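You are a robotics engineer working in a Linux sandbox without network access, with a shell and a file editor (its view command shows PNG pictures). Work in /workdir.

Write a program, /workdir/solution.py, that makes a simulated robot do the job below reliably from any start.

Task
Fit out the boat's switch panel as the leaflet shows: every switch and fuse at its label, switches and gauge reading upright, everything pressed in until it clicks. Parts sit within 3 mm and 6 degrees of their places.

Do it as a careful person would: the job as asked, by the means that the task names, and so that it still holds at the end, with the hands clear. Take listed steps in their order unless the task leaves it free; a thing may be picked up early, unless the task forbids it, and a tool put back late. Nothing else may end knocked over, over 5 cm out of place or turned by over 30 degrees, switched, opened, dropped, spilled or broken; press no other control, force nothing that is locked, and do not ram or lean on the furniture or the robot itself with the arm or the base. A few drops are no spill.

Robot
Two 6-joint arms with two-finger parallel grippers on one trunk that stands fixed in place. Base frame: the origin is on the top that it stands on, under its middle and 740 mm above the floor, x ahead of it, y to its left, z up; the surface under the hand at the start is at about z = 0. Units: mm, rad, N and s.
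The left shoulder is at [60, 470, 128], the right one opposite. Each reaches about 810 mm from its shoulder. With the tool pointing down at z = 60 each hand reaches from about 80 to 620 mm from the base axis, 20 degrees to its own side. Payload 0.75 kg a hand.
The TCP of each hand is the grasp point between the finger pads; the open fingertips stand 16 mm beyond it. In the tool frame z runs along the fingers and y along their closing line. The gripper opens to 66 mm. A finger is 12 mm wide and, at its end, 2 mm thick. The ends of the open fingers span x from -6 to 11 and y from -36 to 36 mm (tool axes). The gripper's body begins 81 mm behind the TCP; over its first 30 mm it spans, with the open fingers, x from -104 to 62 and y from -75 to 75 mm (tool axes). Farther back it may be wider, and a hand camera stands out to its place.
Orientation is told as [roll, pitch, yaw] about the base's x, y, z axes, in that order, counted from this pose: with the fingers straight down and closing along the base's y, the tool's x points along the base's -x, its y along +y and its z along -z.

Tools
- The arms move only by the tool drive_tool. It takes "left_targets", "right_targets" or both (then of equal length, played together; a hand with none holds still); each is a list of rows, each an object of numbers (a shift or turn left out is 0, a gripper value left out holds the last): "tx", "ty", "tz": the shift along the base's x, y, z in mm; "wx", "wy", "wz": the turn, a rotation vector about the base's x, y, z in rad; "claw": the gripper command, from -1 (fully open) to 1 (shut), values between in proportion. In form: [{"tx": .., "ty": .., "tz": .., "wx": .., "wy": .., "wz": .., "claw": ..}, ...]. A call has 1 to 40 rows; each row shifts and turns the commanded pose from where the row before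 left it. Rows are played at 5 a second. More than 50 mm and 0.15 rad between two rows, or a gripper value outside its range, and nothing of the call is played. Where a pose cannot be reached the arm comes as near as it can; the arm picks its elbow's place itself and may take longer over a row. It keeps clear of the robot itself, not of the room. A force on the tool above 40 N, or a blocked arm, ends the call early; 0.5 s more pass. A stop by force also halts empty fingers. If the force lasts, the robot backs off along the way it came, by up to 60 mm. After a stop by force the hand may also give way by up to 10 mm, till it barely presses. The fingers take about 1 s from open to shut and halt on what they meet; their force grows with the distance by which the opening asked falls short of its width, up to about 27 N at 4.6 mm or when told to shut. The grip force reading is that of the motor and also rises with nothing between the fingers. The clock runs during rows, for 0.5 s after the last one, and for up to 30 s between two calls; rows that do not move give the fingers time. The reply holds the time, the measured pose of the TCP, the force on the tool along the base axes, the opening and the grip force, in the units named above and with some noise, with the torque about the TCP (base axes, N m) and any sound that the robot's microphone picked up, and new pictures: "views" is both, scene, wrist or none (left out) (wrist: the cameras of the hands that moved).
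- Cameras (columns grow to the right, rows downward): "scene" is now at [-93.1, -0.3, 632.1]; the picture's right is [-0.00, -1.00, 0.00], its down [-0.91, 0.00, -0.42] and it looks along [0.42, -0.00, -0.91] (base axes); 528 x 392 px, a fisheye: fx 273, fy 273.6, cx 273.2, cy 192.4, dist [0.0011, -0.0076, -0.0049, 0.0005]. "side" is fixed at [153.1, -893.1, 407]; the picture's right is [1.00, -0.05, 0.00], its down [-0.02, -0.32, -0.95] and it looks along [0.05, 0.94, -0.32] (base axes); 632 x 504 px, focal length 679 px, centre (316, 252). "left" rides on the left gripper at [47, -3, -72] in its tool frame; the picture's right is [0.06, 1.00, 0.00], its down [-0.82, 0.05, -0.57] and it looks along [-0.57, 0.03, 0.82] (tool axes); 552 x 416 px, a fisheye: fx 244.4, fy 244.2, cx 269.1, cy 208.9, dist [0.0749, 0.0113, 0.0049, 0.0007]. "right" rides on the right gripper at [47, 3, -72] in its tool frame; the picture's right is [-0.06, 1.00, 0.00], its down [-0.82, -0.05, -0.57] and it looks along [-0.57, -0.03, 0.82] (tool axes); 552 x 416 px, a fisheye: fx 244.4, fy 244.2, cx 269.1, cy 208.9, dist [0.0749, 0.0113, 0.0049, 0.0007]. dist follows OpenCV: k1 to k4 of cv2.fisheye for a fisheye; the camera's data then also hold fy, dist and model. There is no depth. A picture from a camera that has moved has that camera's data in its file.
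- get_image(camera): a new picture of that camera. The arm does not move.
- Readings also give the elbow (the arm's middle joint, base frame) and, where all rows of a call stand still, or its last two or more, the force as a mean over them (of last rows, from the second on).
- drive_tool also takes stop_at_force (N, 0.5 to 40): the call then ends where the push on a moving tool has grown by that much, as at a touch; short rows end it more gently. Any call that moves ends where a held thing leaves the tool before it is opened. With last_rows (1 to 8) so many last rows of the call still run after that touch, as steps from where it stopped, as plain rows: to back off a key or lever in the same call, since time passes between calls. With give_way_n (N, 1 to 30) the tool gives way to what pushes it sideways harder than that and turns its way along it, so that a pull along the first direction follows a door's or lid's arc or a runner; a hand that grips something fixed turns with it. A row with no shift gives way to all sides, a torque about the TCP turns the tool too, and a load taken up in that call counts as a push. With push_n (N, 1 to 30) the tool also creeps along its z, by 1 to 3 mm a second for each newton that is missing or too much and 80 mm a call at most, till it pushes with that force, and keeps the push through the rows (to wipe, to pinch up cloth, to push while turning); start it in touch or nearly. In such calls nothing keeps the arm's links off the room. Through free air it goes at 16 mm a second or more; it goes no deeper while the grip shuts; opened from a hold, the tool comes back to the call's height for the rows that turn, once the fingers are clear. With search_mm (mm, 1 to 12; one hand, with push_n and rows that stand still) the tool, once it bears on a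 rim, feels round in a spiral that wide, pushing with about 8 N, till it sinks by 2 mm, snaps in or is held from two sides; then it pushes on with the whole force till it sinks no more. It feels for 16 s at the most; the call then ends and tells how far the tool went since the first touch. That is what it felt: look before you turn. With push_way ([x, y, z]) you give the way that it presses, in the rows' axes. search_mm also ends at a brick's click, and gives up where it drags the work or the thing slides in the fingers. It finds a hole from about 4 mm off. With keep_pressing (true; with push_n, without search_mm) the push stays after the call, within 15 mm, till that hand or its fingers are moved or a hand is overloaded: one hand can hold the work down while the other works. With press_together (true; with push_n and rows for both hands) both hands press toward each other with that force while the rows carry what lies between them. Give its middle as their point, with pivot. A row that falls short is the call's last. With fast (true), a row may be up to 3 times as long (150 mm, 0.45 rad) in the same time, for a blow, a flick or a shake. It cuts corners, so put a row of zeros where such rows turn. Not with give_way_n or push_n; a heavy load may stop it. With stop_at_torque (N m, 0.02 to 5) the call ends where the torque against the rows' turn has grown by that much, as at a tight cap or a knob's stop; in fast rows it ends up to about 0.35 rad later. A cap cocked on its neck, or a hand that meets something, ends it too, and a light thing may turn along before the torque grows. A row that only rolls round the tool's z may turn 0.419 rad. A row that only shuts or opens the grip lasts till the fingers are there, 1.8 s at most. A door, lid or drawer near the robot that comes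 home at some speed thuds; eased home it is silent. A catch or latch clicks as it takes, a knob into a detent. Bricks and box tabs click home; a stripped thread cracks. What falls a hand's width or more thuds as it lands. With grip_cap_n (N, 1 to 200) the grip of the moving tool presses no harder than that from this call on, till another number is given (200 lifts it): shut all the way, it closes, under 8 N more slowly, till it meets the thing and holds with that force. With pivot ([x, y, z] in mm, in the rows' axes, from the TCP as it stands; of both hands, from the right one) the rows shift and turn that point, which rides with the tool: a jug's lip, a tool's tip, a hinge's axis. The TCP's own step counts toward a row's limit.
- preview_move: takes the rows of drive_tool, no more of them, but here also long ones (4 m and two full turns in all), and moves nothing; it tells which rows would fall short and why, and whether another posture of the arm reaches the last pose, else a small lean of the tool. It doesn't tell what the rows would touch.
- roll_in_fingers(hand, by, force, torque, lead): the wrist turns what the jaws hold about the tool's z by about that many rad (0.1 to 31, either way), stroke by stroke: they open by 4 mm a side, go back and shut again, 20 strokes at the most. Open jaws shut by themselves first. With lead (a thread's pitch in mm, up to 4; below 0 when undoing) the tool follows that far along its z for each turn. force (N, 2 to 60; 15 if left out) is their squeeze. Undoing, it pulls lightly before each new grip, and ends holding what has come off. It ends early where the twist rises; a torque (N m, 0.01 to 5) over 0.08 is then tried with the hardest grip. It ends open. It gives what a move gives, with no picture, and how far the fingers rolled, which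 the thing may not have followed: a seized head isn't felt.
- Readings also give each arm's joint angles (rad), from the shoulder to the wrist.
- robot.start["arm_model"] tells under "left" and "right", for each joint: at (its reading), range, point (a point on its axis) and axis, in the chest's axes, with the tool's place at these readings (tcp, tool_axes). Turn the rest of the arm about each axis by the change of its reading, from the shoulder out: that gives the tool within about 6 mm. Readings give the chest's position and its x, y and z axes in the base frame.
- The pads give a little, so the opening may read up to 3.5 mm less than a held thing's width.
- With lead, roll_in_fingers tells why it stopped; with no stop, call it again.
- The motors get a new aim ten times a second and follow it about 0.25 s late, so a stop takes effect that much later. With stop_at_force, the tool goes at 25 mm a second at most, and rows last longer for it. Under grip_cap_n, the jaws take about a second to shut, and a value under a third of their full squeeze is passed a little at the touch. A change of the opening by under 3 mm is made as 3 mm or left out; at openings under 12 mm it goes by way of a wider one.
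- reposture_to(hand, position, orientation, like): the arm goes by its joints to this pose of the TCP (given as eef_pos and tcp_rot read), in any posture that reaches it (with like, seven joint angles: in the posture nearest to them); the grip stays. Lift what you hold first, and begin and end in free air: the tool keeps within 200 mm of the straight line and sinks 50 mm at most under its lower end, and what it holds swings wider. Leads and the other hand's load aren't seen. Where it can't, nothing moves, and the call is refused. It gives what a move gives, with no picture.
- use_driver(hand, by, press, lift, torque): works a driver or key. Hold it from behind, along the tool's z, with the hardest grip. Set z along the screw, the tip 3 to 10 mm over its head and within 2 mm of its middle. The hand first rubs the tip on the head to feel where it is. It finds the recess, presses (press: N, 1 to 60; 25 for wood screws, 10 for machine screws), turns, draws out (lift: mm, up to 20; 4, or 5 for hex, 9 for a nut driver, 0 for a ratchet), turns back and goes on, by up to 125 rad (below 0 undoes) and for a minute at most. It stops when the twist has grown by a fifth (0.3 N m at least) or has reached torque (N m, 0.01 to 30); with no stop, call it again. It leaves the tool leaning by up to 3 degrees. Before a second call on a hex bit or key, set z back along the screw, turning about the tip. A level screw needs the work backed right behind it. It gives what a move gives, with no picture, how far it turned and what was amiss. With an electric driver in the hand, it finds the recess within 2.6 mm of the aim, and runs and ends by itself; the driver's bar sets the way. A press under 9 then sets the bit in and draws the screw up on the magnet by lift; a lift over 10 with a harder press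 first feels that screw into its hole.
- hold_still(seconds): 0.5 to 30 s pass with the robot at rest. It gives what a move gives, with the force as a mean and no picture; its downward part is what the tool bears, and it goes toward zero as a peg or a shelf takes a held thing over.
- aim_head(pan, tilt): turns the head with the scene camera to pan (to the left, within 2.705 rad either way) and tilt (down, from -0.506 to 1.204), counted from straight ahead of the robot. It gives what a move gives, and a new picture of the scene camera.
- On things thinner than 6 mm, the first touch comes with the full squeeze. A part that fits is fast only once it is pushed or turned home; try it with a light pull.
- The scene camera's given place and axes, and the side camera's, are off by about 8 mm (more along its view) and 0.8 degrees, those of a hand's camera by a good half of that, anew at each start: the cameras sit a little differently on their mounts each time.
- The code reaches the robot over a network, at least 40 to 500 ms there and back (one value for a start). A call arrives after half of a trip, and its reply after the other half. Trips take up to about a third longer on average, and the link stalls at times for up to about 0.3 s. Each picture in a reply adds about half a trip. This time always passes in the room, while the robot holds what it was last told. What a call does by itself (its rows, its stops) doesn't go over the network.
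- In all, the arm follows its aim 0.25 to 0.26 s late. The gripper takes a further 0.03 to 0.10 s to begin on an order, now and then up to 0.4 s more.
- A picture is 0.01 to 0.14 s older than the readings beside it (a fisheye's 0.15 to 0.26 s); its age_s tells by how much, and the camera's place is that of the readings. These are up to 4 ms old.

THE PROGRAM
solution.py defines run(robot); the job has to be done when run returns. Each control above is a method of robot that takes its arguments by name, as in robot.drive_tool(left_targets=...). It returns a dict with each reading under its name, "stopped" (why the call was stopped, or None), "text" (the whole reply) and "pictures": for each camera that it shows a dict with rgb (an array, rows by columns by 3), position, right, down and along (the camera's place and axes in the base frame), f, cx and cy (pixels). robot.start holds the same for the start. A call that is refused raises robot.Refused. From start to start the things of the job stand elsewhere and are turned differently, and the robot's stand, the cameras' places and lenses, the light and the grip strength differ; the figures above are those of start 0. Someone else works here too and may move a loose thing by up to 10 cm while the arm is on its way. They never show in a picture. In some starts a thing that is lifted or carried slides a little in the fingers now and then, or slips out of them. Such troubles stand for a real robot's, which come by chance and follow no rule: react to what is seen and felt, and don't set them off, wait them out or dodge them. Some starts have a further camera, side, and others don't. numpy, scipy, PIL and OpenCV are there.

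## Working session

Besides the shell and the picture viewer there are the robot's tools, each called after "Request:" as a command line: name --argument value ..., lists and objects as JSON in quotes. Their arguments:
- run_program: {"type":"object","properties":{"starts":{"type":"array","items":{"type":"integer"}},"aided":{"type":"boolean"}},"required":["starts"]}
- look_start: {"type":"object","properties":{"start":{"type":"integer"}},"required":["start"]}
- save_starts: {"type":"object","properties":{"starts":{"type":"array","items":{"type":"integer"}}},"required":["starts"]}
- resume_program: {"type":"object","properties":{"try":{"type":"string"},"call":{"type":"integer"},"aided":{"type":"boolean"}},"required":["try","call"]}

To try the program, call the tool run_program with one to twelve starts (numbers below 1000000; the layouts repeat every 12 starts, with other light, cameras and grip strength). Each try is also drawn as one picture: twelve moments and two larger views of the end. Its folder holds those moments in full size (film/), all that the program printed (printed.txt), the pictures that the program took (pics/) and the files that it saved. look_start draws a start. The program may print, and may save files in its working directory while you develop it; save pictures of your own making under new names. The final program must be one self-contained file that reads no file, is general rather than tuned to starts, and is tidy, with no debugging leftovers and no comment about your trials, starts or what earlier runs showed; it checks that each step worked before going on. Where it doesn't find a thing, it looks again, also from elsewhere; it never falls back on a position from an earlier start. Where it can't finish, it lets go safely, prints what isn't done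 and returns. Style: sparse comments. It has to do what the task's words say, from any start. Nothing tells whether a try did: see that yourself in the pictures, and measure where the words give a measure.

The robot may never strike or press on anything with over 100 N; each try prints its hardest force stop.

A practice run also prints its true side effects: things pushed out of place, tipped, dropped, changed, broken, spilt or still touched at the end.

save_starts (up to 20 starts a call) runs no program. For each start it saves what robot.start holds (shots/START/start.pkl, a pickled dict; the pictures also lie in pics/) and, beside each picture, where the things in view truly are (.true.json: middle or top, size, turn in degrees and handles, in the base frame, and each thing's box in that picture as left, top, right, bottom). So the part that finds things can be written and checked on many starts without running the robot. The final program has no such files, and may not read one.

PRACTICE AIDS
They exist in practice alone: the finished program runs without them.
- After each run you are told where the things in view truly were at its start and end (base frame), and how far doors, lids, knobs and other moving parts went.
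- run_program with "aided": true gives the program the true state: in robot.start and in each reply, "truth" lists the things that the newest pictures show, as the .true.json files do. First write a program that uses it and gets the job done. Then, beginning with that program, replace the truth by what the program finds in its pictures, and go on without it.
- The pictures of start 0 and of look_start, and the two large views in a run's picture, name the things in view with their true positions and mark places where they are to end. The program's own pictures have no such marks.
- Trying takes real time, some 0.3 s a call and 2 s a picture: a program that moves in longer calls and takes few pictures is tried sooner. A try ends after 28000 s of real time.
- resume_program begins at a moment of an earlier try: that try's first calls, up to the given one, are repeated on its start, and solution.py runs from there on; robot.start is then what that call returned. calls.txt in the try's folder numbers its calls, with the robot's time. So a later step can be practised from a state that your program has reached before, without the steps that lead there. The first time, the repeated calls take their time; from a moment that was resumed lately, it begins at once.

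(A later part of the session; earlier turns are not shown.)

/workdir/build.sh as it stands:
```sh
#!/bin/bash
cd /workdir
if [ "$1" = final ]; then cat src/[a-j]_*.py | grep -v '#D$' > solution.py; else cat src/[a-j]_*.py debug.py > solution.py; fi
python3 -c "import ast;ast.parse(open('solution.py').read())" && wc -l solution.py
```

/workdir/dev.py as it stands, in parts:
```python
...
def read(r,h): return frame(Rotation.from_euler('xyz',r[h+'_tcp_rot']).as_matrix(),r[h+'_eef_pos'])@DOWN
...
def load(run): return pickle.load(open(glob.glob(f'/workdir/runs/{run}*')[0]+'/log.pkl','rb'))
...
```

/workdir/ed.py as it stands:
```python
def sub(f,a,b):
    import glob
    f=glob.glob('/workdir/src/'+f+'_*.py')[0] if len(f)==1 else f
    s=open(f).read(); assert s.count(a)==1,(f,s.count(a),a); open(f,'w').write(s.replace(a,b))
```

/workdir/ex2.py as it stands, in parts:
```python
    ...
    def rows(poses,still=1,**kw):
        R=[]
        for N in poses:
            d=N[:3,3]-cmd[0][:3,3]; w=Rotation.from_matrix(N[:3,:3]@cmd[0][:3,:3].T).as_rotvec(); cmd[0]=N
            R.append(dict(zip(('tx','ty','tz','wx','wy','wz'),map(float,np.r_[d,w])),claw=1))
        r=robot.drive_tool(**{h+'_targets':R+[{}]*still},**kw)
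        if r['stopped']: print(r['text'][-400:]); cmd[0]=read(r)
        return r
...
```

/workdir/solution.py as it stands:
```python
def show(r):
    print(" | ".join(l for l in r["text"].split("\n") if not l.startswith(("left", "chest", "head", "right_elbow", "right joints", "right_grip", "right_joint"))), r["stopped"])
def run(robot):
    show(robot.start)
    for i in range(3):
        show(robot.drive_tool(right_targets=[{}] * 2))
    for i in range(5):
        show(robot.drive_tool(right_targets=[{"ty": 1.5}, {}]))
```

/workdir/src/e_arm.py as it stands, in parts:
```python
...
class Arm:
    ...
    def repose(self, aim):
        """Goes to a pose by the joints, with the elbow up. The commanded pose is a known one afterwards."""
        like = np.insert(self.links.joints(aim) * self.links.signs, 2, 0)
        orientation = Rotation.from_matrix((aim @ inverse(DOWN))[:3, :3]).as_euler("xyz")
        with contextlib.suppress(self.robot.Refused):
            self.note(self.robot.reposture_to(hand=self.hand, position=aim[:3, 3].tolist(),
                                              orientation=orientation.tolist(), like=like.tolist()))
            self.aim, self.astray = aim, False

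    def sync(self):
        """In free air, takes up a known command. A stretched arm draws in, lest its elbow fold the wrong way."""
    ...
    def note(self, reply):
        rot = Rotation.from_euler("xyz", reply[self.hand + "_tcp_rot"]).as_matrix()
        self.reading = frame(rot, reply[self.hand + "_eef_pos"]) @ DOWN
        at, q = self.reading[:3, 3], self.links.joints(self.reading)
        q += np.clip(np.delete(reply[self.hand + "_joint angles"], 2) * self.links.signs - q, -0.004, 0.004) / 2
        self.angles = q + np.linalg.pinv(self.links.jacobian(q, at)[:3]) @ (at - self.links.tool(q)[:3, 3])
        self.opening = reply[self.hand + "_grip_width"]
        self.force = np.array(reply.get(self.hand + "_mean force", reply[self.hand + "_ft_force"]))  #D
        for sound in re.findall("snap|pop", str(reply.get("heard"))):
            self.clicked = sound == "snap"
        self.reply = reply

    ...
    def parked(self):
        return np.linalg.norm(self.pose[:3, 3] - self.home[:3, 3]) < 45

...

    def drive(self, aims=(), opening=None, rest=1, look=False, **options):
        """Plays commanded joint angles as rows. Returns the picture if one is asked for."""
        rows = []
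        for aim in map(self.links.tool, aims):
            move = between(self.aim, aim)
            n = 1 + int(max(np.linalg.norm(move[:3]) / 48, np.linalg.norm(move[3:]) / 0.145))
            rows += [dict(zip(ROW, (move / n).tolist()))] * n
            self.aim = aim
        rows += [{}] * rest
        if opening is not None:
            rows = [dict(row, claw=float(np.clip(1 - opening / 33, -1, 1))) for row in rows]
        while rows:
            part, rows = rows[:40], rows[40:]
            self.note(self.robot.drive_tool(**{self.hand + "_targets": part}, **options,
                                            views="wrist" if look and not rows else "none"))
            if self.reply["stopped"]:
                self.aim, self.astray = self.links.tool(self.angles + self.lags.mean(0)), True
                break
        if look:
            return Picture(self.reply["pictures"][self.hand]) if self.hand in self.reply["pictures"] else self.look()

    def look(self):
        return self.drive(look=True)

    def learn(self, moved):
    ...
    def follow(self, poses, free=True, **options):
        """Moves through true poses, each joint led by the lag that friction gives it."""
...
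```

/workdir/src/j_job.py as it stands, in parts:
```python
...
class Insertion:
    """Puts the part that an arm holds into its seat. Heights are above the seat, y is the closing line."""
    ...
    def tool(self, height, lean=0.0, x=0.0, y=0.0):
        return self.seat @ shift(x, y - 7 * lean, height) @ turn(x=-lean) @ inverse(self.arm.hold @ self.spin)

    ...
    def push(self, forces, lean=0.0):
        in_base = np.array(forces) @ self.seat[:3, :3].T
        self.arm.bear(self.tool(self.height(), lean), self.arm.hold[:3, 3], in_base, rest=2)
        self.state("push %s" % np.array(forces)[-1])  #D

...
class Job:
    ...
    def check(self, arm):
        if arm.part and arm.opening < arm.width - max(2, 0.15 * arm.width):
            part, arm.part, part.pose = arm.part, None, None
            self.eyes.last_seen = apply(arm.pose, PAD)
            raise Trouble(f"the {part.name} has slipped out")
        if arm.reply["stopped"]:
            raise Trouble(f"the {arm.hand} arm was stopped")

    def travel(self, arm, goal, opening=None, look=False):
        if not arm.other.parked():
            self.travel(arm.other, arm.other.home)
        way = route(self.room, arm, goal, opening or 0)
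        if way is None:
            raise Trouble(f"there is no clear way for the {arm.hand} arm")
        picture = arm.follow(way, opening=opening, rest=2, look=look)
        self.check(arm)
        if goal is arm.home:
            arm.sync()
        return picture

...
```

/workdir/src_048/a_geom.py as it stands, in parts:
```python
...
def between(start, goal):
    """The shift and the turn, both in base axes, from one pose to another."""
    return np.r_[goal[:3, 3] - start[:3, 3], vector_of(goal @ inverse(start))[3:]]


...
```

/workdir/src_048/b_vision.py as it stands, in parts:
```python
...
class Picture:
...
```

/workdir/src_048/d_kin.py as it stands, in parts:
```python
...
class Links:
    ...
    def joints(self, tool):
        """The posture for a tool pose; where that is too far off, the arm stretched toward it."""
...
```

View /workdir/v/a.png

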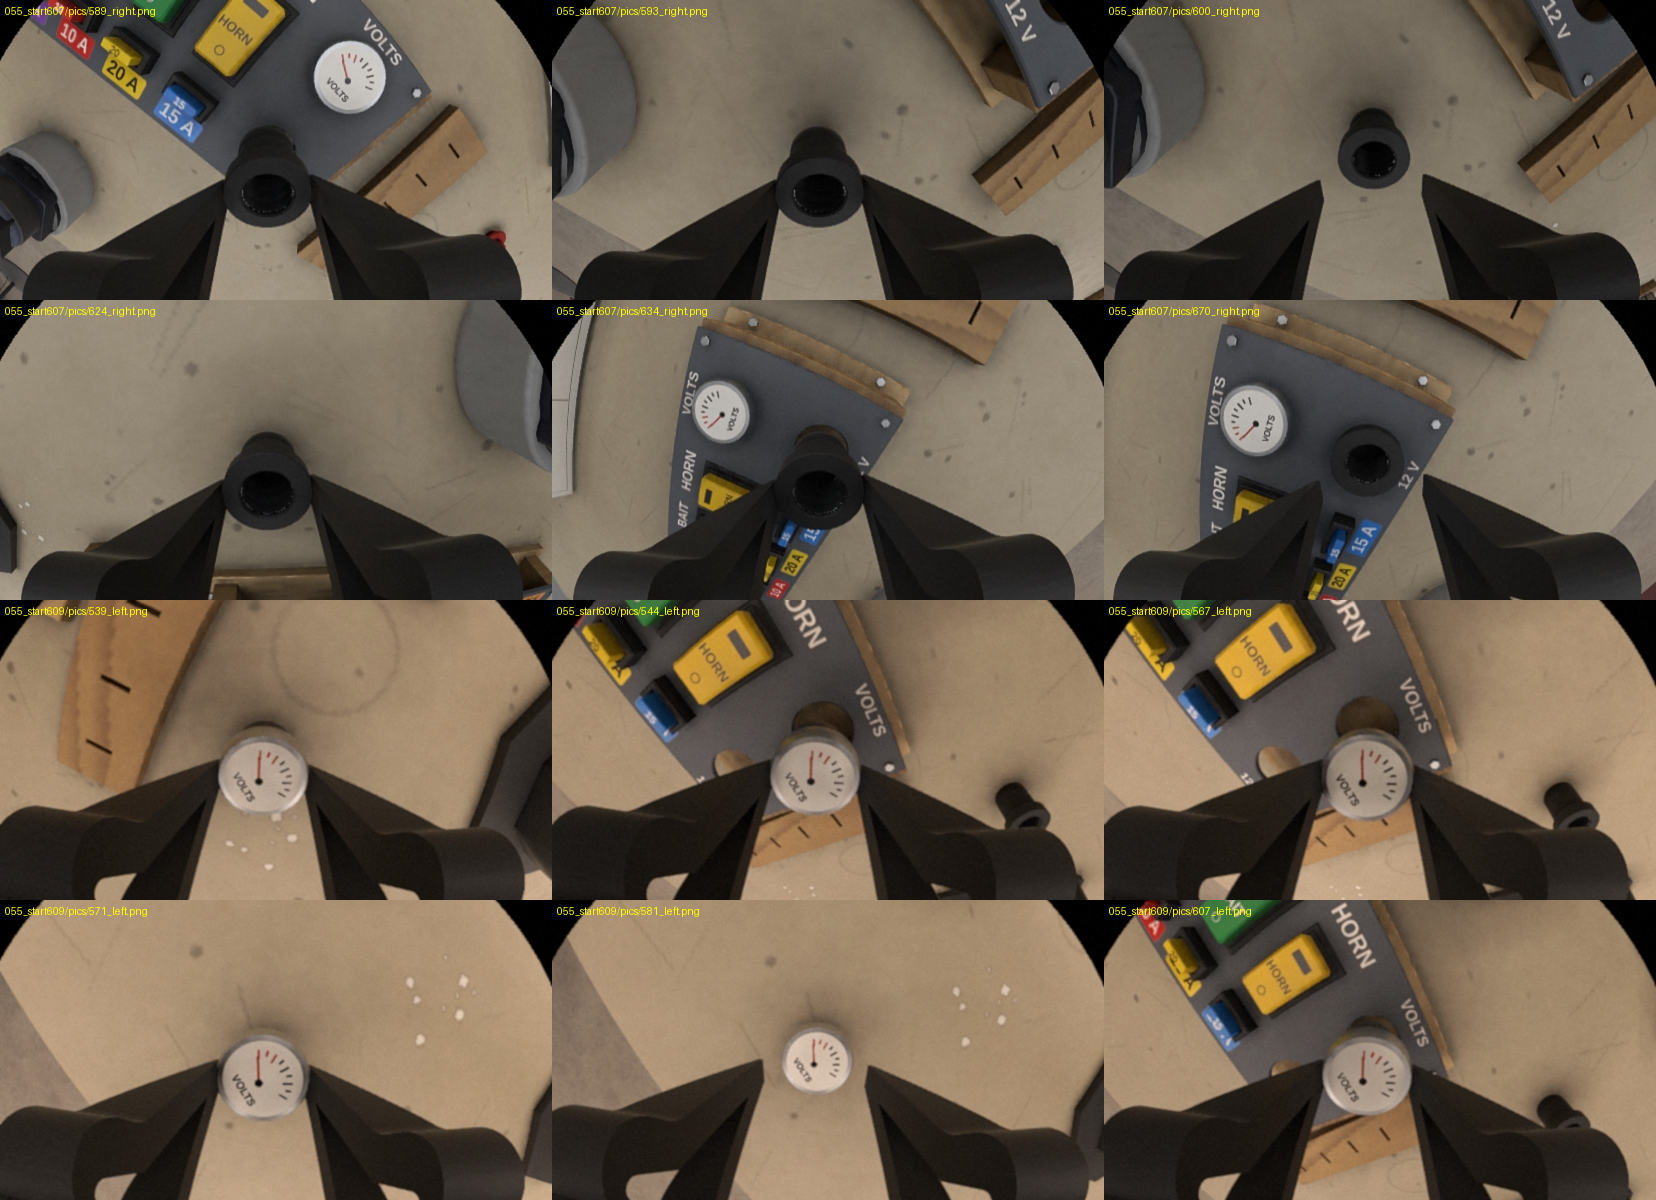

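```bash
cd /workdir && cat ed.py && grep -n 'stopped' src/*.py && sed -n 1,30p src/a_geom.py
```

```text
def sub(f,a,b):
    import glob
    f=glob.glob('/workdir/src/'+f+'_*.py')[0] if len(f)==1 else f
    s=open(f).read(); assert s.count(a)==1,(f,s.count(a),a); open(f,'w').write(s.replace(a,b))
src/e_arm.py:87:            if self.reply["stopped"]:
src/e_arm.py:127:        if free and not self.reply["stopped"]:
src/e_arm.py:164:        if not self.reply["stopped"]:
src/e_arm.py:174:            if miss < within or attempt == tries or self.reply["stopped"]:
src/e_arm.py:188:            if not wrong.any() or attempt == tries or self.reply["stopped"]:
src/j_job.py:100:            if arm.clicked or arm.reply["stopped"] or self.height() < -2:
src/j_job.py:121:        if arm.reply["stopped"]:
src/j_job.py:122:            raise Trouble(f"the {arm.hand} arm was stopped")
src/j_job.py:261:            if not arm.clicked and not arm.reply["stopped"]:
"""Fits out the boat's switch panel: switches, then fuses, then gauge, outlet and dust cap."""
import contextlib
import itertools
import re
from collections import namedtuple

import cv2
import numpy as np
from scipy.ndimage import convolve1d, gaussian_filter1d
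from scipy.spatial.transform import Rotation

PI = np.pi
HANDS = ("left", "right")


class Trouble(Exception):
    """A step has not worked out."""


class Impasse(Trouble):
    """A trouble that another try will seldom mend."""


# ---------------------------------------------------------------- poses (4 x 4, mm and rad)

def frame(rot=None, pos=(0, 0, 0)):
    m = np.eye(4)
    if rot is not None:
        m[:3, :3] = rot
    m[:3, 3] = pos
```

```bash
cd /workdir && cat > patches/p60.py <<'E'
from ed import sub
import re
sub('e','''        self.force = np.array(reply.get(self.hand + "_mean force", reply[self.hand + "_ft_force"]))  #D
''','''        self.force, self.stopped = np.array(reply[self.hand + "_ft_force"]), bool(reply["stopped"])
''')
sub('e','''    def drive(self, aims=(), opening=None, rest=1, look=False, **options):
        """Plays commanded joint angles as rows. Returns the picture if one is asked for."""
''','''    def halted(self, since=0):
        """Notes that the robot has dropped its command for the pose that the arm rests in."""
        self.aim, self.stopped, self.astray = self.links.tool(self.angles + self.lags.mean(0) + since), True, True

    def play(self, aims=(), opening=None, rest=1, look=False):
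        """Plays commanded joint angles as rows. Returns the picture if one is asked for."""
''')
sub('e','''            self.note(self.robot.drive_tool(**{self.hand + "_targets": part}, **options,
                                            views="wrist" if look and not rows else "none"))
            if self.reply["stopped"]:
                self.aim, self.astray = self.links.tool(self.angles + self.lags.mean(0)), True
                break
        if look:
            return Picture(self.reply["pictures"][self.hand]) if self.hand in self.reply["pictures"] else self.look()

    def look(self):
        return self.drive(look=True)
''','''            views = "wrist" if look and not rows else "none"
            self.note(self.robot.drive_tool(**{self.hand + "_targets": part}, views=views))
            if self.stopped:
                self.halted()
                break
        if look:
            reply = self.reply if self.hand in self.reply["pictures"] else self.robot.get_image(camera=self.hand)
            return Picture(reply["pictures"][self.hand])

    def ease(self):
        """Eases a hard push. From about 35 N on, the robot drops its command at the next call, and does not say so."""
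        for attempt in range(6):
            if np.linalg.norm(self.force) > 31 and not self.stopped:
                force, q = self.force, self.links.joints(self.aim)
                easing = 0.15 * (self.angles + self.lags.mean(0) - q)
                self.play([q + easing])
                log("   EASE", force, self.force)  #D
                if self.force @ force < 0.4 * force @ force:
                    self.halted(easing)

    def drive(self, aims=(), **options):
        picture = self.play(aims, **options)
        self.ease()
        return picture
''')
sub('e','''            self.aim, self.astray = aim, False
''','''            self.aim, self.astray = aim, False
            self.ease()
''')
for f in ('e_arm','j_job'):
    s=open(f'src/{f}.py').read(); open(f'src/{f}.py','w').write(s.replace('.reply["stopped"]','.stopped'))
sub('j','''        if not arm.other.parked():
            self.travel(arm.other, arm.other.home)
''','''        if goal is not arm.home and not arm.other.parked():
            self.travel(arm.other, arm.other.home)
''')
sub('j','''        picture = arm.follow(way, opening=opening, rest=2, look=look)
        self.check(arm)
''','''        picture = arm.follow(way, opening=opening, rest=2, look=look)
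        if np.linalg.norm(between(arm.pose, goal)[:3]) > 25 and np.linalg.norm(arm.force) < 20:
            arm.halted()
        self.check(arm)
''')
E
PYTHONPATH=. python3 patches/p60.py && grep -n '\.look()\|stop_at\|give_way\|get_image' src/*.py; grep -n "start\b" src/e_arm.py | head; python3 - <<'E'
import pickle
st=pickle.load(open('/workdir/shots/0/start.pkl','rb')); print([k for k in st]); print(st.get('stopped','MISSING'))
E
```

```text
src/e_arm.py:96:            reply = self.reply if self.hand in self.reply["pictures"] else self.robot.get_image(camera=self.hand)
17:        self.links = Links(robot.start, hand)
25:        self.note(robot.start)
['stopped', 'text', 'time', 'left_eef_pos', 'left_tcp_rot', 'left_ft_force', 'left_torque', 'left_grip_width', 'left_grip_force', 'left_joint angles', 'left_elbow', 'right_eef_pos', 'right_tcp_rot', 'right_ft_force', 'right_torque', 'right_grip_width', 'right_grip_force', 'right_joint angles', 'right_elbow', 'chest position', 'chest axes', 'head pan, tilt', 'pictures', 'arm_model']
None
```

```bash
cd /workdir && cat > patches/p61.py <<'E'
from ed import sub
sub('j','''    except Trouble as trouble:
        print(f"Stopped: {trouble}.")
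''','''    except Exception as trouble:  # whatever went wrong, the hands are still to be emptied and cleared
        traceback.print_exc(file=sys.stdout)  #D
        print(f"Stopped: {trouble}.")
''')
E
PYTHONPATH=. python3 patches/p61.py; cat inj.sh inject.py miss.py
```

```text
#!/bin/bash
cd /workdir; ./build.sh >/dev/null; sed "s/__DROPS__/$1/; s/__ONLY__/$2/" inject.py >> solution.py; python3 -c "import ast;ast.parse(open('solution.py').read())"
# practice only: lets parts fall, to try the recovery
DROPS=dict(__DROPS__); ONLY=__ONLY__
_follow=Arm.follow
def follow(self,poses,free=True,**o):
    p=self.part
    if p and p.name in DROPS and len(poses)>8 and traceback.extract_stack(limit=3)[-2].name=='travel':
        n=int(DROPS.pop(p.name)*(len(poses)-1))+1
        _follow(self,poses[:n]); log('DROP at',(self.pose@self.hold)[:3,3]); self.drive(opening=min(66,self.opening+12),rest=4); self.drive(opening=0,rest=6)
        poses=poses[n:] or poses[-1:]
    return _follow(self,poses,free,**o)
Arm.follow=follow
def _run(robot):
    job=Job(robot); job.prepare()
    for part in job.room.parts:
        if not ONLY or any(w in part.name for w in ONLY):
            try: job.fit(part)
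            except Trouble as t: print('GAVE UP',t)
    job.finish(); print('Not fitted:',[p.name for p in job.room.parts if not p.seated])
# practice only: spoils the first aim, with a weak grip
_aim=Insertion.aim; _enter=Insertion.enter; DONE=set(); import random
def aim(self,x,y,m):
    self.weak=self.part.name not in DONE
    if self.weak:
        DONE.add(self.part.name); x=random.choice([-1,1])*random.uniform(4,7); y=random.uniform(-1,1); log('SPOIL',x,y)
    return _aim(self,x,y,m)
def enter(self):
    if not self.weak: return _enter(self)
    self.arm.drive(opening=0,rest=6,grip_cap_n=random.uniform(8,14)); w=self.arm.width
    r=_enter(self); self.arm.drive(opening=0,rest=6,grip_cap_n=200); return r
Insertion.aim=aim; Insertion.enter=enter
```

```bash
cd /workdir && ./inj.sh "{}" "['fuse','red switch','white switch','gauge']" && cat >> solution.py <<'E'
import random
_push=Insertion.push; HARD=set()
def push(self,forces,lean=0.0):
    if forces[-1][2]==-10 and len(forces)==1 and self.part.name not in HARD:
        HARD.add(self.part.name); f=(random.uniform(-6,6),0,-random.uniform(21,28)); log('HARD',f)
        _push(self,[np.array(f)*s for s in (.5,.75,1)],lean); log('AFTER',self.arm.stopped,self.arm.astray)
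    else: _push(self,forces,lean)
Insertion.push=push
_take=Job.take; OFF=[]
def take(self,part):
    if part.name=='gauge' and not OFF:
        OFF.append(1)
        for a in self.arms:
            self.robot.drive_tool(**{a.hand+'_targets':[dict(tz=25,tx=-10)]*2}); a.drive(); log('SHOVED',a.hand,a.parked())
        log('IMG',list(self.robot.get_image(camera='right')['pictures']))
    _take(self,part)
Job.take=take
E
```

```text
(no output)
```

Request:
run_program --starts '[610,609]'

```text
start 610: the program ran to its end; ended at 805 s after 530 calls; force stops 3, the hardest at 42 N; side effects: none; picture: runs/063_start610/film.png
truly, at the start (base frame, mm): red rocker switch middle [69.0, 167.0, 18.0], turned -110.0 degrees; white rocker switch middle [175.0, 201.0, 18.0], turned -71.0 degrees; blue rocker switch middle [300.0, 231.0, 18.0], turned -90.0 degrees; green rocker switch middle [245.0, 152.0, 18.0], turned -60.0 degrees; yellow rocker switch middle [312.0, 129.0, 18.0], turned -121.0 degrees; orange fuse middle [143.0, -234.0, 17.0], turned -99.0 degrees; purple fuse middle [210.0, -244.0, 17.0], turned -99.0 degrees; red fuse middle [76.0, -223.0, 17.0], turned -99.0 degrees; yellow fuse middle [177.0, -239.0, 17.0], turned -99.0 degrees; blue fuse middle [109.0, -229.0, 17.0], turned -99.0 degrees; volt gauge middle [173.0, -336.0, 17.0], turned -75.0 degrees; power outlet middle [299.0, -260.0, 20.0], turned -114.0 degrees; rubber dust cap middle [312.0, -347.0, 12.0], turned -104.0 degrees; switch panel leaflet middle [513.0, -105.0, 133.0], turned -79.0 degrees; fuse stand middle [143.0, -234.0, 7.0], turned -9.0 degrees
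truly, at the end (base frame, mm): red rocker switch middle [225.0, 72.0, 46.0], turned -90.0 degrees; white rocker switch middle [225.0, 30.0, 46.0], turned -90.0 degrees; blue rocker switch middle [300.0, 231.0, 18.0], turned -90.0 degrees; green rocker switch middle [245.0, 152.0, 18.0], turned -60.0 degrees; yellow rocker switch middle [312.0, 129.0, 18.0], turned -121.0 degrees; orange fuse middle [183.0, 72.0, 59.0], turned -89.0 degrees; purple fuse middle [183.0, 30.0, 59.0], turned -90.0 degrees; red fuse middle [183.0, -12.0, 59.0], turned -90.0 degrees; yellow fuse middle [183.0, -54.0, 59.0], turned -90.0 degrees; blue fuse middle [183.0, -96.0, 59.0], turned -90.0 degrees; volt gauge middle [244.0, -148.0, 41.0], turned -90.0 degrees; power outlet middle [299.0, -260.0, 20.0], turned -114.0 degrees; rubber dust cap middle [312.0, -347.0, 12.0], turned -104.0 degrees; fuse stand middle [145.0, -234.0, 7.0], turned -9.0 degrees; switch panel leaflet middle [513.0, -105.0, 133.0], turned -79.0 degrees; motor rotor middle [235.0, -840.0, 50.0], turned -80.0 degrees

start 609: the program ran to its end; ended at 736 s after 468 calls; force stops 0; side effects: none; picture: runs/063_start609/film.png
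truly, at the start (base frame, mm): red rocker switch middle [190.0, -283.0, 18.0], turned 91.0 degrees; white rocker switch middle [305.0, -112.0, 18.0], turned 109.0 degrees; blue rocker switch middle [180.0, -233.0, 18.0], turned 122.0 degrees; green rocker switch middle [229.0, -107.0, 18.0], turned 103.0 degrees; yellow rocker switch middle [87.0, -226.0, 18.0], turned 63.0 degrees; orange fuse middle [174.0, 188.0, 17.0], turned 96.0 degrees; purple fuse middle [106.0, 181.0, 17.0], turned 96.0 degrees; red fuse middle [241.0, 195.0, 17.0], turned 96.0 degrees; yellow fuse middle [140.0, 185.0, 17.0], turned 96.0 degrees; blue fuse middle [208.0, 192.0, 17.0], turned 96.0 degrees; volt gauge middle [200.0, 267.0, 17.0], turned 64.0 degrees; power outlet middle [-5.0, 226.0, 20.0], turned 124.0 degrees; rubber dust cap middle [85.0, 267.0, 12.0], turned 70.0 degrees; fuse stand middle [174.0, 188.0, 7.0], turned -174.0 degrees
truly, at the end (base frame, mm): red rocker switch middle [125.0, -122.0, 46.0], turned 90.0 degrees; white rocker switch middle [125.0, -80.0, 46.0], turned 90.0 degrees; blue rocker switch middle [180.0, -233.0, 18.0], turned 122.0 degrees; green rocker switch middle [229.0, -107.0, 18.0], turned 103.0 degrees; yellow rocker switch middle [87.0, -226.0, 18.0], turned 63.0 degrees; orange fuse middle [167.0, -122.0, 59.0], turned 90.0 degrees; purple fuse middle [167.0, -80.0, 59.0], turned 90.0 degrees; red fuse middle [167.0, -38.0, 59.0], turned 90.0 degrees; yellow fuse middle [167.0, 4.0, 59.0], turned 90.0 degrees; blue fuse middle [167.0, 46.0, 59.0], turned 90.0 degrees; volt gauge middle [106.0, 98.0, 41.0], turned 90.0 degrees; power outlet middle [-5.0, 226.0, 20.0], turned 124.0 degrees; rubber dust cap middle [85.0, 267.0, 12.0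], turned 70.0 degrees; fuse stand middle [177.0, 188.0, 7.0], turned -175.0 degrees; motor rotor middle [115.0, 790.0, 50.0], turned 100.0 degrees
```

```bash
cd /workdir && for s in 610 609; do echo "--- $s"; grep -E 'HARD|AFTER|EASE|STOP|SHOVED|IMG|Trying|seated|Traceback|Error|Not fitted|^==' runs/063_start$s/out.txt | cut -c1-150; done
```

```text
--- 610
== red switch
HARD (-5.446356264492428, 0, -24.880970151812505)
AFTER False False
seated True True
== white switch
HARD (4.715873866360781, 0, -27.963549607056336)
STOP stopped in row 5 (left hand): the force on the tool passed its limit at 40 N (the readings are from after the stop); the commanded pose is now th
AFTER True True
seated True True
== orange fuse
HARD (3.5233464171159756, 0, -25.20824448557946)
STOP stopped in row 5 (right hand): the force on the tool passed its limit at 40 N (the readings are from after the stop); the commanded pose is now t
AFTER True True
seated False False
EASE [ 3.4 -5.7 32.7] [ 1.3 -2.4 27.1]
EASE [ 0.9 -3.4 37.6] [ 0.6 0.4 29.3]
STOP stopped in row 3 (left hand): the force on the tool passed its limit at 42 N (the readings are from after the stop); the commanded pose is now th
seated False False
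seated True True
== purple fuse
HARD (4.246406261262841, 0, -24.7520177272592)
AFTER False False
seated True True
== red fuse
HARD (-3.748026855942293, 0, -23.96692880143607)
EASE [ 0.7 -4.1 33.7] [ 2.1 -1.1 31.3]
EASE [ 2.1 -1.1 31.3] [ -2.7 -13.5 19.7]
AFTER False False
seated True True
== yellow fuse
HARD (-3.3457009671936904, 0, -26.201774968267078)
EASE [ 1. -6.5 34.6] [ -3.7 -14.4 23.1]
AFTER False False
seated True True
== blue fuse
HARD (1.1881723088888911, 0, -21.070232209005116)
AFTER False False
seated True True
== gauge
SHOVED left False
SHOVED right False
IMG ['right']
Trying again: the left arm was stopped.
Trying again: the right arm was stopped.
HARD (-0.861040918852563, 0, -26.499186677824632)
AFTER False False
seated True True
Not fitted: ['blue switch', 'green switch', 'yellow switch', 'outlet', 'dust cap']
--- 609
== red switch
HARD (-3.686186349837127, 0, -26.818452152113178)
AFTER False False
seated True True
== white switch
HARD (0.596748793527416, 0, -25.90495896870944)
AFTER False False
seated True True
== orange fuse
HARD (5.972690771268329, 0, -21.11357337927687)
AFTER False False
seated False False
EASE [ 3.5 9.1 30.7] [ 2.8 5.7 23.5]
EASE [ 5.3 13.3 34.6] [ 4.1 9.1 28.1]
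seated True True
== purple fuse
HARD (2.832917976012544, 0, -23.301229132867952)
EASE [ 2.2 -23.1 22.5] [ 2.1 -16.9 19.1]
AFTER False False
seated True True
== red fuse
HARD (5.190250086571524, 0, -21.175019650566213)
AFTER False False
seated True True
== yellow fuse
HARD (3.2775654960361074, 0, -21.0575832318617)
AFTER False False
seated True True
== blue fuse
HARD (-0.3056747553553203, 0, -27.19355232150499)
EASE [ 3.6 -10.1 31.4] [ 1.1 0.8 23.9]
AFTER False False
seated True True
== gauge
SHOVED left False
SHOVED right False
IMG ['right']
Trying again: the right arm was stopped.
Trying again: the left arm was stopped.
HARD (-4.8112495478858746, 0, -23.187398150493372)
AFTER False False
seated True True
Not fitted: ['blue switch', 'green switch', 'yellow switch', 'outlet', 'dust cap']
```

```bash
cd /workdir && grep STOP runs/063_start610/out.txt | head -1; ./sec.sh 063_start610 "orange fuse" | cut -c1-120 | tail -50; cat g12.py; cat src/h_find.py
```

```text
STOP stopped in row 5 (left hand): the force on the tool passed its limit at 40 N (the readings are from after the stop); the commanded pose is now the measured one 232.10
pre 0.91 [ 0. 0.5 0. -0. 0. 4.8]
grip 3.90 [-0. 0.9 -0.2 0. -0.1 0.7]
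hold firm q 0.55 like 0.40 merit 3.50 [-0.1 -0. -0. 0. -0.1 0. ]
hold loose q 0.49 like 0.47 merit 3.53 [ 0.1 -0.1 0.1 -0. -5.4 0. ]
panel q 0.87 sup 381 [-0.1 -1.2 -0.5 -0.2 0.1 -0. ]
hold firm q 0.78 like 0.75 merit 5.06 [ 0.4 -0.1 -0.1 -0.1 -0.1 -0. ]
 hover [-0.7 0.3 13. -0.1 0.1 -0.3] -3
 dip [ 0.4 0.1 6.4 -0.2 -0.5 -0.3] 4
 push [ 0. 0. -4.] [ 0.2 0. 4.6 -0.1 -0.5 0. ] 10
 push [ 0 0 -6] [ 0.1 0. 4.6 0.3 -0.4 0.2] 14
HARD (3.5233464171159756, 0, -25.20824448557946)
STOP stopped in row 5 (right hand): the force on the tool passed its limit at 40 N (the readings are from after the stop
 push [ 3.5 0. -25.2] [ 2.3 0.2 3. 2.1 -1.3 1.2] 2
AFTER True True
panel q 0.87 sup 367 [-0.1 -0.3 0.1 -0.1 0.1 -0.1]
sits q 0.76 rate 0.95 marks 0.00 [ 0. -0.3 2.1 -0.9 0.1 3.7]
seated False False
press 8 [ 4.4 0.8 1. 0.5 -0.3 0.3] 19
press 14 [ 4.4 0.8 1. 0.4 -0.3 0.3] 25
EASE [ 3.4 -5.7 32.7] [ 1.3 -2.4 27.1]
press 20 [ 4.4 0.8 0.9 0.3 -0.5 0.2] 27
EASE [ 0.9 -3.4 37.6] [ 0.6 0.4 29.3]
press 25 [ 4.3 0.9 0.9 0.3 -0.6 0.1] 29
STOP stopped in row 3 (left hand): the force on the tool passed its limit at 42 N (the readings are from after the stop)
press 29 [ 4.7 0.9 1.4 0.3 -0.9 0. ] 0
panel q 0.85 sup 737 [-0.1 -0.1 0.4 -0.1 -0. -0. ]
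sits q 0.66 rate 0.91 marks 0.00 [ 0.6 0.8 3.7 -4.4 1.9 -1.5]
seated False False
plan left 0 0.00 19.20 True True [185.8 71.6 49.1] 0
pre 0.86 [-0.1 -1.2 0.1 -3.7 -0.4 -2.6]
plan left 90 0.00 33.20 True True [185.8 71.6 49.1] 0
pre 0.92 [ 0.3 -0. 0.2 -0.6 -1.4 1.8]
grip 18.00 [-0.2 -0.3 1.7 -0.6 0.2 0.2]
hold firm q 0.80 like 0.53 merit 5.03 [ 0.7 0.1 0.3 0. -0.5 0. ]
panel q 0.86 sup 756 [-0. 0.1 -0.3 -0.1 0. 0. ]
hold firm q 0.78 like 0.84 merit 5.75 [-0. -0.1 0.1 0.2 0.1 -0.1]
 hover [ 1.4 0.6 13.9 0.1 -0.1 0.4] -5
 dip [ 0.4 0.5 6. -0.2 1. 0.4] 5
 push [ 0. 0. -4.] [1. 0.7 5.2 0.1 0.1 0. ] 12
 push [ 0 0 -6] [ 1.1 0.7 5.2 0.1 -0.1 -0.1] 16
 push [ 0 0 -8] [ 1. 0.8 5.1 0.1 -0.1 -0.1] 17
 push [ 0 0 -12] [-0.2 0.6 3.1 0.6 0.4 -0.3] 18
 push [ 0 0 -6] [-0.1 0.6 3.1 0.4 0. -0.1] 17
 push [ 0 0 -10] [-0.1 0.6 3. 0.2 -0.1 -0.1] 17
 push [ 0 0 -14] [-0.1 0.6 3. 0.2 -0.1 -0.1] 19
*** snap 408.60
 push [ 6. 0. -14.] [ 0.4 0.5 -0.2 -0.4 -0.2 0.3] 22
panel q 0.87 sup 815 [-0.2 0.3 0.1 -0.1 0.1 0.1]
sits q 0.72 rate 0.84 marks 0.00 [ 0.4 0. 0.2 -0.1 0.1 1.2]
seated True True
from dev import *
# g12.py run:part:tag:idx  close crops, plain and with the believed corners
out=[]
for a in sys.argv[1:]:
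    run,name,tag,idx=a.split(':'); K=[k for k in load(run) if k['tag']==tag and (k['part'] or '').startswith(name)]
    for i in map(int,idx.split(',')):
        k=K[i]; v,parts=review(k); p=parts[k['part']]; pic=v.picture
        X=k['tool']@k['hold'] if tag=='held' else p.pose
        c=v.pixel(apply(X,p.centre))
        for pts in (None,v.pixel(apply(X,p.corners))):
            im=draw(pic,None,4,(*c,38),0.8,pts); cv2.putText(im,'%s %s %d'%(name,tag,i),(3,14),0,0.5,(0,255,255),1); out.append(im)
mont(out,'v/a.png',4)


# ---------------------------------------------------------------- finding things

def evidence(real, ground, colour):
    """From -1 where a colour is not the one sought to 1 where it is; 0 where the background has that colour."""
    vivid, dark = np.linalg.norm(tint(colour)) > 0.2, max(colour) < 70

    def features(rgb):
        rgb = np.maximum(rgb, 0.75 * min(colour) * dark)
        return tint(rgb) + (0.15 if vivid else 0.6) * np.log(rgb + 30).mean(-1, keepdims=True)

    got, signs = features(real) - features(ground), []
    for sheen in (0, 0.045) if vivid else (0,):
        way = features((np.power(colour, 2.2) + sheen * 255 ** 2.2) ** (1 / 2.2)) - features(ground)
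        size = np.linalg.norm(way, axis=-1) + 1e-3
        share = np.clip(np.sum(got * way, -1) / size ** 2, 0, 1.5)
        off = np.linalg.norm(got - share[..., None] * way, axis=-1) / (0.06 + 0.25 * size * np.maximum(share, 0.5))
        match = np.clip((share - 0.15) / 0.55, 0, 1) * np.exp(-off ** 2 / 2)
        signs.append((2 * match - 1) * np.clip(size / 0.25 - 1 if dark else size / 0.1 - 0.7, 0, 1))
    return np.max(signs, 0) * (np.linalg.norm(tint(ground) - tint(colour), axis=-1) > 0.12 if vivid else 1)


def best_of(scored):
    return max(scored, key=lambda each: each[0])


def grid(xs, ys):
    return np.stack(np.meshgrid(xs, ys), -1)


class View:
    """A picture, its camera's true pose and what rides with the camera. Colours are balanced by the table's."""

    def __init__(self, room, picture, camera, riders=(), gain=1.0):
        self.room, self.picture, self.camera, self.riders = room, picture, camera, list(riders)
        self.up, self.gain = camera[2, :3], gain
        pixels = grid(*(np.arange(10, size - 10, 10) for size in picture.size))
        rays = picture.rays(pixels).reshape(-1, 3)
        x, y, _ = self.meet(rays, 0).T
        bare = (render(self.scene(), rays, self.up, TABLE)[2] < 0) & picture.shows(pixels).ravel()
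        bare &= (rays @ self.up < -0.3) & (np.abs(x - 200) < 250) & (np.abs(y) < 400)
        if bare.sum() > 80:
            colours = picture.rgb[pixels[..., 1], pixels[..., 0]].reshape(-1, 3)[bare].astype(float)
            low, high = np.percentile(colours.sum(1), (45, 85))
            self.gain = TABLE / np.median(colours[(colours.sum(1) >= low) & (colours.sum(1) <= high)], 0)
        picture.image = (picture.rgb * self.gain).astype(np.float32)

    def scene(self, without=None):
        return self.room.scene(self.camera, without) + self.riders

    def meet(self, rays, height):
        rays = rays @ self.camera[:3, :3].T
        return self.camera[:3, 3] + rays * ((height - self.camera[2, 3]) / np.minimum(rays[..., 2:], -1e-3))

    def pixel(self, point):
        return self.picture.project(apply(inverse(self.camera), point))

    def candidates(self, thing, colour):
        """Rays toward the likeliest blots of one of the thing's colours."""
        points = np.dstack([grid(np.arange(-100, 560, 2.0), np.arange(-460, 460, 2.0)), np.full((460, 330), 20.0)])
        pixels = self.pixel(points)
        shown = self.picture.shows(pixels)
        seen = apply(inverse(self.camera), points[shown])
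        depth, ground, owner = render(self.scene(thing), unit(seen), self.up, TABLE)
        free = (owner <= 0) | (depth > np.linalg.norm(seen, axis=1))
        blots = np.zeros(shown.shape, np.float32)
        blots[shown] = free * np.maximum(0, evidence(self.picture.sample(pixels)[shown], ground, colour))
        width = np.sqrt(thing.size[0] * thing.size[1]) / 6
        blots = blur(blots, width) - blur(blots, 2.5 * width)
        peaks = np.argwhere((blots == cv2.dilate(blots, np.ones((9, 9)))) & (blots > max(0.04, 0.2 * blots.max())))
        peaks = sorted(map(tuple, peaks), key=lambda peak: -blots[peak])
        return [unit(apply(inverse(self.camera), points[peak])) for peak in peaks]

    def guesses(self, thing, ray, rests):
        """The best pose along a ray for each way of resting, with its rough score."""
        for rest, floor in itertools.product(rests, (0, 14, PLATE_Z)):
            slotted = isinstance(thing, Fuse) and rest is thing.rests[0]
            height = floor - 7 * slotted + apply(rest, thing.centre)[2]
            middle = self.meet(ray, height)
            if floor not in (self.room.floor(middle, thing, margin) for margin in (0, 8)) or slotted and floor != 14:
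                continue
            patch, best = Patch(self, thing, middle), (-np.inf,)
            if slotted:
                yaws = [yaw_of(self.room.stand.pose) + PI / 2]
            elif abs(rest[2, 2]) < 0.9:
                yaws = np.arange(0, 2 * PI, PI / 10)
            else:
                yaws = [0] if thing.round else np.arange(0, PI, PI / 16)
            for yaw in yaws:
                pose = flat(*middle[:2], yaw, floor - 7 * slotted) @ rest
                score, towards = patch.slide(pose)
                if score > best[0]:
                    best = score, shift(*self.meet(towards, height) - middle) @ pose
            yield best

    def fit(self, thing, pose, doubt=3.0):
        """Fits the edges of a resting thing."""
        middle = apply(pose, thing.centre)
        spin = 1e-4 if thing.round and abs(pose[2, 2]) > 0.99 else 0.1
        height, rock = 0.4, 0.005 + 0.04 * (abs(pose[2, 2]) < 0.99)
        if middle[2] > PLATE_Z + 2:
            height, rock = (0.6, 0.05) if self.room.in_seat(thing, pose) else (3, 0.15)
        into = adjoint(inverse(pose) @ shift(*middle))
        covariance = into @ spread(doubt, doubt, height, rock, rock, spin) @ into.T
        distance = np.linalg.norm(middle - self.camera[:3, 3])
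        reach = int(np.clip(2.2 * doubt * self.picture.focal[0] / distance, 3, 14))
        return Fit(self.picture, thing.solids, inverse(self.camera) @ pose, covariance, self.scene(thing), self.up,
                   TABLE, (reach, reach // 4 + 2, 3))

    def refine(self, thing, pose):
        """How well a thing explains the picture once its edges are fitted, and its pose."""
        fit = self.fit(thing, pose)
        pose, by_edges = self.camera @ fit.pose, 0.6 if np.linalg.norm(fit.pose[:3, 3]) < 300 else 0.25
        return self.rate(thing, pose) * (1 - by_edges * max(0, 1 - fit.quality / 0.5)), pose

    def rate(self, thing, pose):
        return Patch(self, thing, apply(pose, thing.centre)).rate(pose)

    def shows(self, thing, pose):
        patch = Patch(self, thing, apply(pose, thing.centre))
        kinds, depth = patch.masks(pose)
        return np.sum((kinds < 3) & patch.shown & (depth < patch.depth + 0.5)) > 0.6 * np.sum(kinds < 3)

    def track(self, thing, pose):
        """Finds a thing again near a pose."""
        middle = apply(pose, thing.centre)
        patch, rough = Patch(self, thing, middle), []
        for yaw in [0] if thing.round and abs(pose[2, 2]) > 0.99 else (0, 0.12, -0.12, 0.25, -0.25):
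            turned = flat(*middle[:2], yaw) @ shift(*-middle[:2]) @ pose
            score, towards = patch.slide(turned)
            rough.append((score - 20 * abs(yaw), shift(*self.meet(towards, middle[2]) - middle) @ turned))
        return self.refine(thing, best_of(rough)[1])

    def find(self, thing, toppled=True):
        """Finds a thing anywhere in the picture: upright, else toppled, else showing only its dark body."""
        def trust(pose):
            refutals = sum(np.linalg.norm(apply(pose, thing.centre) - at) < 15 for at in thing.refuted)
            return (0.85 if self.riders else 0.3) ** refutals

        best, fallen = (0.0, None), thing.rests[1:] * toppled
        for rests, colour, odds, enough in ((thing.rests[:1], thing.colour, 1, 1), (fallen, thing.colour, 0.8, 0.62),
                                            (fallen * thing.dark_body, DARK, 0.75, 0.5)):
            if rests and best[0] < enough:
                rays = self.candidates(thing, colour)
                guesses = itertools.islice(filter(None, (list(self.guesses(thing, ray, rests)) for ray in rays)), 5)
                rough = [(self.rate(thing, pose) * trust(pose), pose) for _, pose in itertools.chain(*guesses)]
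                rough.sort(key=lambda each: -each[0])
                fine = [self.refine(thing, pose) for score, pose in rough[:3] if score > 0.1]
                best = best_of([best] + [(odds * trust(pose) * score, pose) for score, pose in fine])
        return best

    def upright(self, part, pose):
        """The pose turned about the part's axis as the marks on its top say, and how clear they are."""
        top = pose @ shift(z=part.size[2])
        if not part.marked or unit(self.camera[:3, 3] - top[:3, 3]) @ top[:3, 2] < 0.4:
            return 0.0, pose
        if part.round:
            args = self.picture, self.camera, dial_model(), (11.6, 11.6)
            score, seen = match_from_above(*args, top, 2.0, np.radians(np.arange(0, 360, 4)), 0.4)
            score, seen = match_from_above(*args, seen, 0.8, np.radians(np.arange(-4, 4.1, 0.5)), 0.2)
            return score, pose @ turn(z=yaw_of(inverse(top) @ seen))
        face = np.log(plan_view(self.picture, self.camera, top, (5, 14), 1.0)[0].clip(0) + 30)
        plain = np.median(face[[6, 7, 8, -7, -8, -9]], (0, 1))
        low, high = (np.percentile(np.linalg.norm(end - plain, axis=-1).mean(0), 20) for end in (face[:3], face[-3:]))
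        return abs(high - low) / (high + low + 0.1), pose @ turn(z=PI * (low > high))

    def blades(self, pose):
        """The same for a fuse that lies flat, by the side on which its two blades show."""
        poses = pose, pose @ shift(z=26) @ turn(y=PI)
        tips = shift(z=2.2) @ turn(x=PI / 2)
        faces = [plan_view(self.picture, self.camera, each @ tips, (9.4, 1.2), 1.175)[0] for each in poses]
        stripes = [np.linalg.norm((-1, 2, -2, 2, -1) @ np.log(face.clip(0) + 30).mean(0)[::4]) for face in faces]
        return np.ptp(stripes) / (sum(stripes) + 0.5), poses[np.argmax(stripes)]


class Patch:
    """The part of a picture around a thing, as evidence for its own colour and for its dark body."""

    def __init__(self, view, thing, middle):
        self.view, self.thing = view, thing
        distance = np.linalg.norm(middle - view.camera[:3, 3])
        self.step = thing.radius / 15 * view.picture.focal[0] / distance
        pixels = view.pixel(middle) + self.step * grid(*[np.arange(-27, 28)] * 2)
        self.rays, self.shown = view.picture.rays(pixels), view.picture.shows(pixels)
        depth, ground, _ = render(view.scene(thing), self.rays.reshape(-1, 3), view.up, TABLE)
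        self.depth, real = depth.reshape(self.shown.shape), view.picture.sample(pixels)
        free = self.shown & (self.depth > distance - thing.radius)
        ground = ground.reshape(real.shape)
        if free.any():
            gains = np.median((ground / (np.abs(real) + 1))[free], 0)
            real = real * np.clip(gains / gains.mean(), 0.93, 1.07) * np.clip(gains.mean(), 0.85, 1.6)
        self.signs = [(free * evidence(real, ground, colour)).astype(np.float32) for colour in (thing.colour, DARK)]
        self.kinds = np.array([0 if tuple(solid.colours[0]) == thing.colour else 1 if solid.colours[0].max() < 70 else 2
                               for solid in thing.solids] + [3])

    def masks(self, pose):
        seen = inverse(self.view.camera) @ pose
        solids = [([solid], seen) for solid in self.thing.solids]
        depth, colour, owner = render(solids, self.rays.reshape(-1, 3), self.view.up, TABLE)
        kinds = self.kinds[owner]
        if min(self.thing.colour) > 200:  # white in the shade tells nothing
            kinds[(kinds == 0) & (colour.min(1) < 170)] = 2
        return kinds.reshape(self.shown.shape), depth.reshape(self.shown.shape)

    def slide(self, pose):
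        kinds = self.masks(pose)[0][9:-9, 9:-9]
        sums = sum(cv2.matchTemplate(sign, np.float32(kinds == k), cv2.TM_CCORR) for k, sign in enumerate(self.signs))
        _, score, _, (x, y) = cv2.minMaxLoc(sums)
        return score, self.rays[y + 18, x + 18]

    def rate(self, pose):
        """About 1 where the thing's colours fill its outline and do not spill over it."""
        kinds, depth = self.masks(pose)
        visible = self.shown & (depth < self.depth + 0.5)
        away = cv2.distanceTransform((kinds == 3).astype(np.uint8), cv2.DIST_L2, 3) - 1 / self.step
        mostly_dark = max(0, 1 - 4 * np.sum(kinds == 0) / (np.sum(kinds == 1) + 1))
        score = area = 0
        for k, (weight, spill) in enumerate(((1, 1), (0.5 * self.thing.dark_body, mostly_dark))):
            around = np.maximum(self.signs[k], 0)[(away > 1) & (away < 6)]
            score += weight * (self.signs[k][visible & (kinds == k)].sum() - spill * around.sum())
            area += weight * max(np.sum(visible & (kinds == k)), 0.4 * np.sum(kinds == k))
        return score / max(area, 1)


class Looks:
    """A part's marks and shading, pixel by pixel, to know it by in later pictures. Poses are in the camera's frame."""

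    def __init__(self, view, part, pose):
        rays = view.picture.rays(view.picture.project(apply(pose, part.centre)) + grid(*[np.arange(-75, 76)] * 2))
        depth, _, owner = render([(part.solids, pose), *view.riders], rays.reshape(-1, 3), view.up, TABLE)
        self.mask = cv2.erode(np.float32(owner == 0).reshape(rays.shape[:2]), np.ones((4, 4)))
        self.points = apply(inverse(pose), rays * np.minimum(depth, 300).reshape(*rays.shape[:2], 1))
        self.first = self.marks(view.picture, pose)

    def marks(self, picture, pose):
        grey = self.mask * np.log(picture.sample(picture.project(apply(pose, self.points))).clip(0).mean(2) + 30)
        fine, coarse = (blur(grey, sigma) / (blur(self.mask, sigma) + 1e-6) for sigma in (1, 4))
        return unit((np.tanh((fine - coarse) / 0.08) * self.mask).ravel())

    def likeness(self, picture, pose):
        return self.marks(picture, pose) @ self.first


def find_leaflet(view):
    """The leaning board's pose, by the pattern of its pictures."""
    template = blur(top_view(PRINT, (230, 170), 5.0).mean(2), 1.5)[::3, ::3].ravel()
    points = apply(LEANING, np.c_[grid(np.arange(-230, 231, 15), np.arange(-19, 322, 15)).reshape(-1, 2), 0 * template])
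    grey = blur(np.log(view.picture.image.mean(2) + 30), 3)

    def best(places):
        scores = []
        for chunk in np.array_split(np.array(places), 1 + len(places) // 500):
            pixels = view.pixel(np.array([apply(flat(*place), points) for place in chunk]))
            shown = view.picture.shows(pixels)
            values = cv2.remap(grey, *np.moveaxis(pixels, -1, 0).astype(np.float32), cv2.INTER_LINEAR)
            shown &= values > np.log(100)
            count = shown.sum(1, keepdims=True) + 1e-6
            a, b = (shown * (v - np.sum(v * shown, 1, keepdims=True) / count) for v in (values, template))
            sizes = np.sum(a * a + 1e-3, 1) * np.sum(b * b, 1) + 1e-6
            scores.append(np.sum(a * b, 1) * np.sqrt(shown.mean(1) / sizes))
        return np.concatenate(scores).max(), places[np.concatenate(scores).argmax()]

    facing = yaw_of(view.room.panel)
    places = [(*apply(view.room.panel, (x, y, 0))[:2], facing + yaw)
              for x in range(-300, 301, 20) for y in range(80, 461, 20) for yaw in np.arange(-0.6, 0.61, 0.15)]
    score, place = best(places)
    nudges = itertools.product(range(-15, 16, 5), range(-15, 16, 5), np.arange(-0.1, 0.11, 0.025))
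    score, place = best([np.add(place, nudge) for nudge in nudges])
    return score, flat(*place)
```

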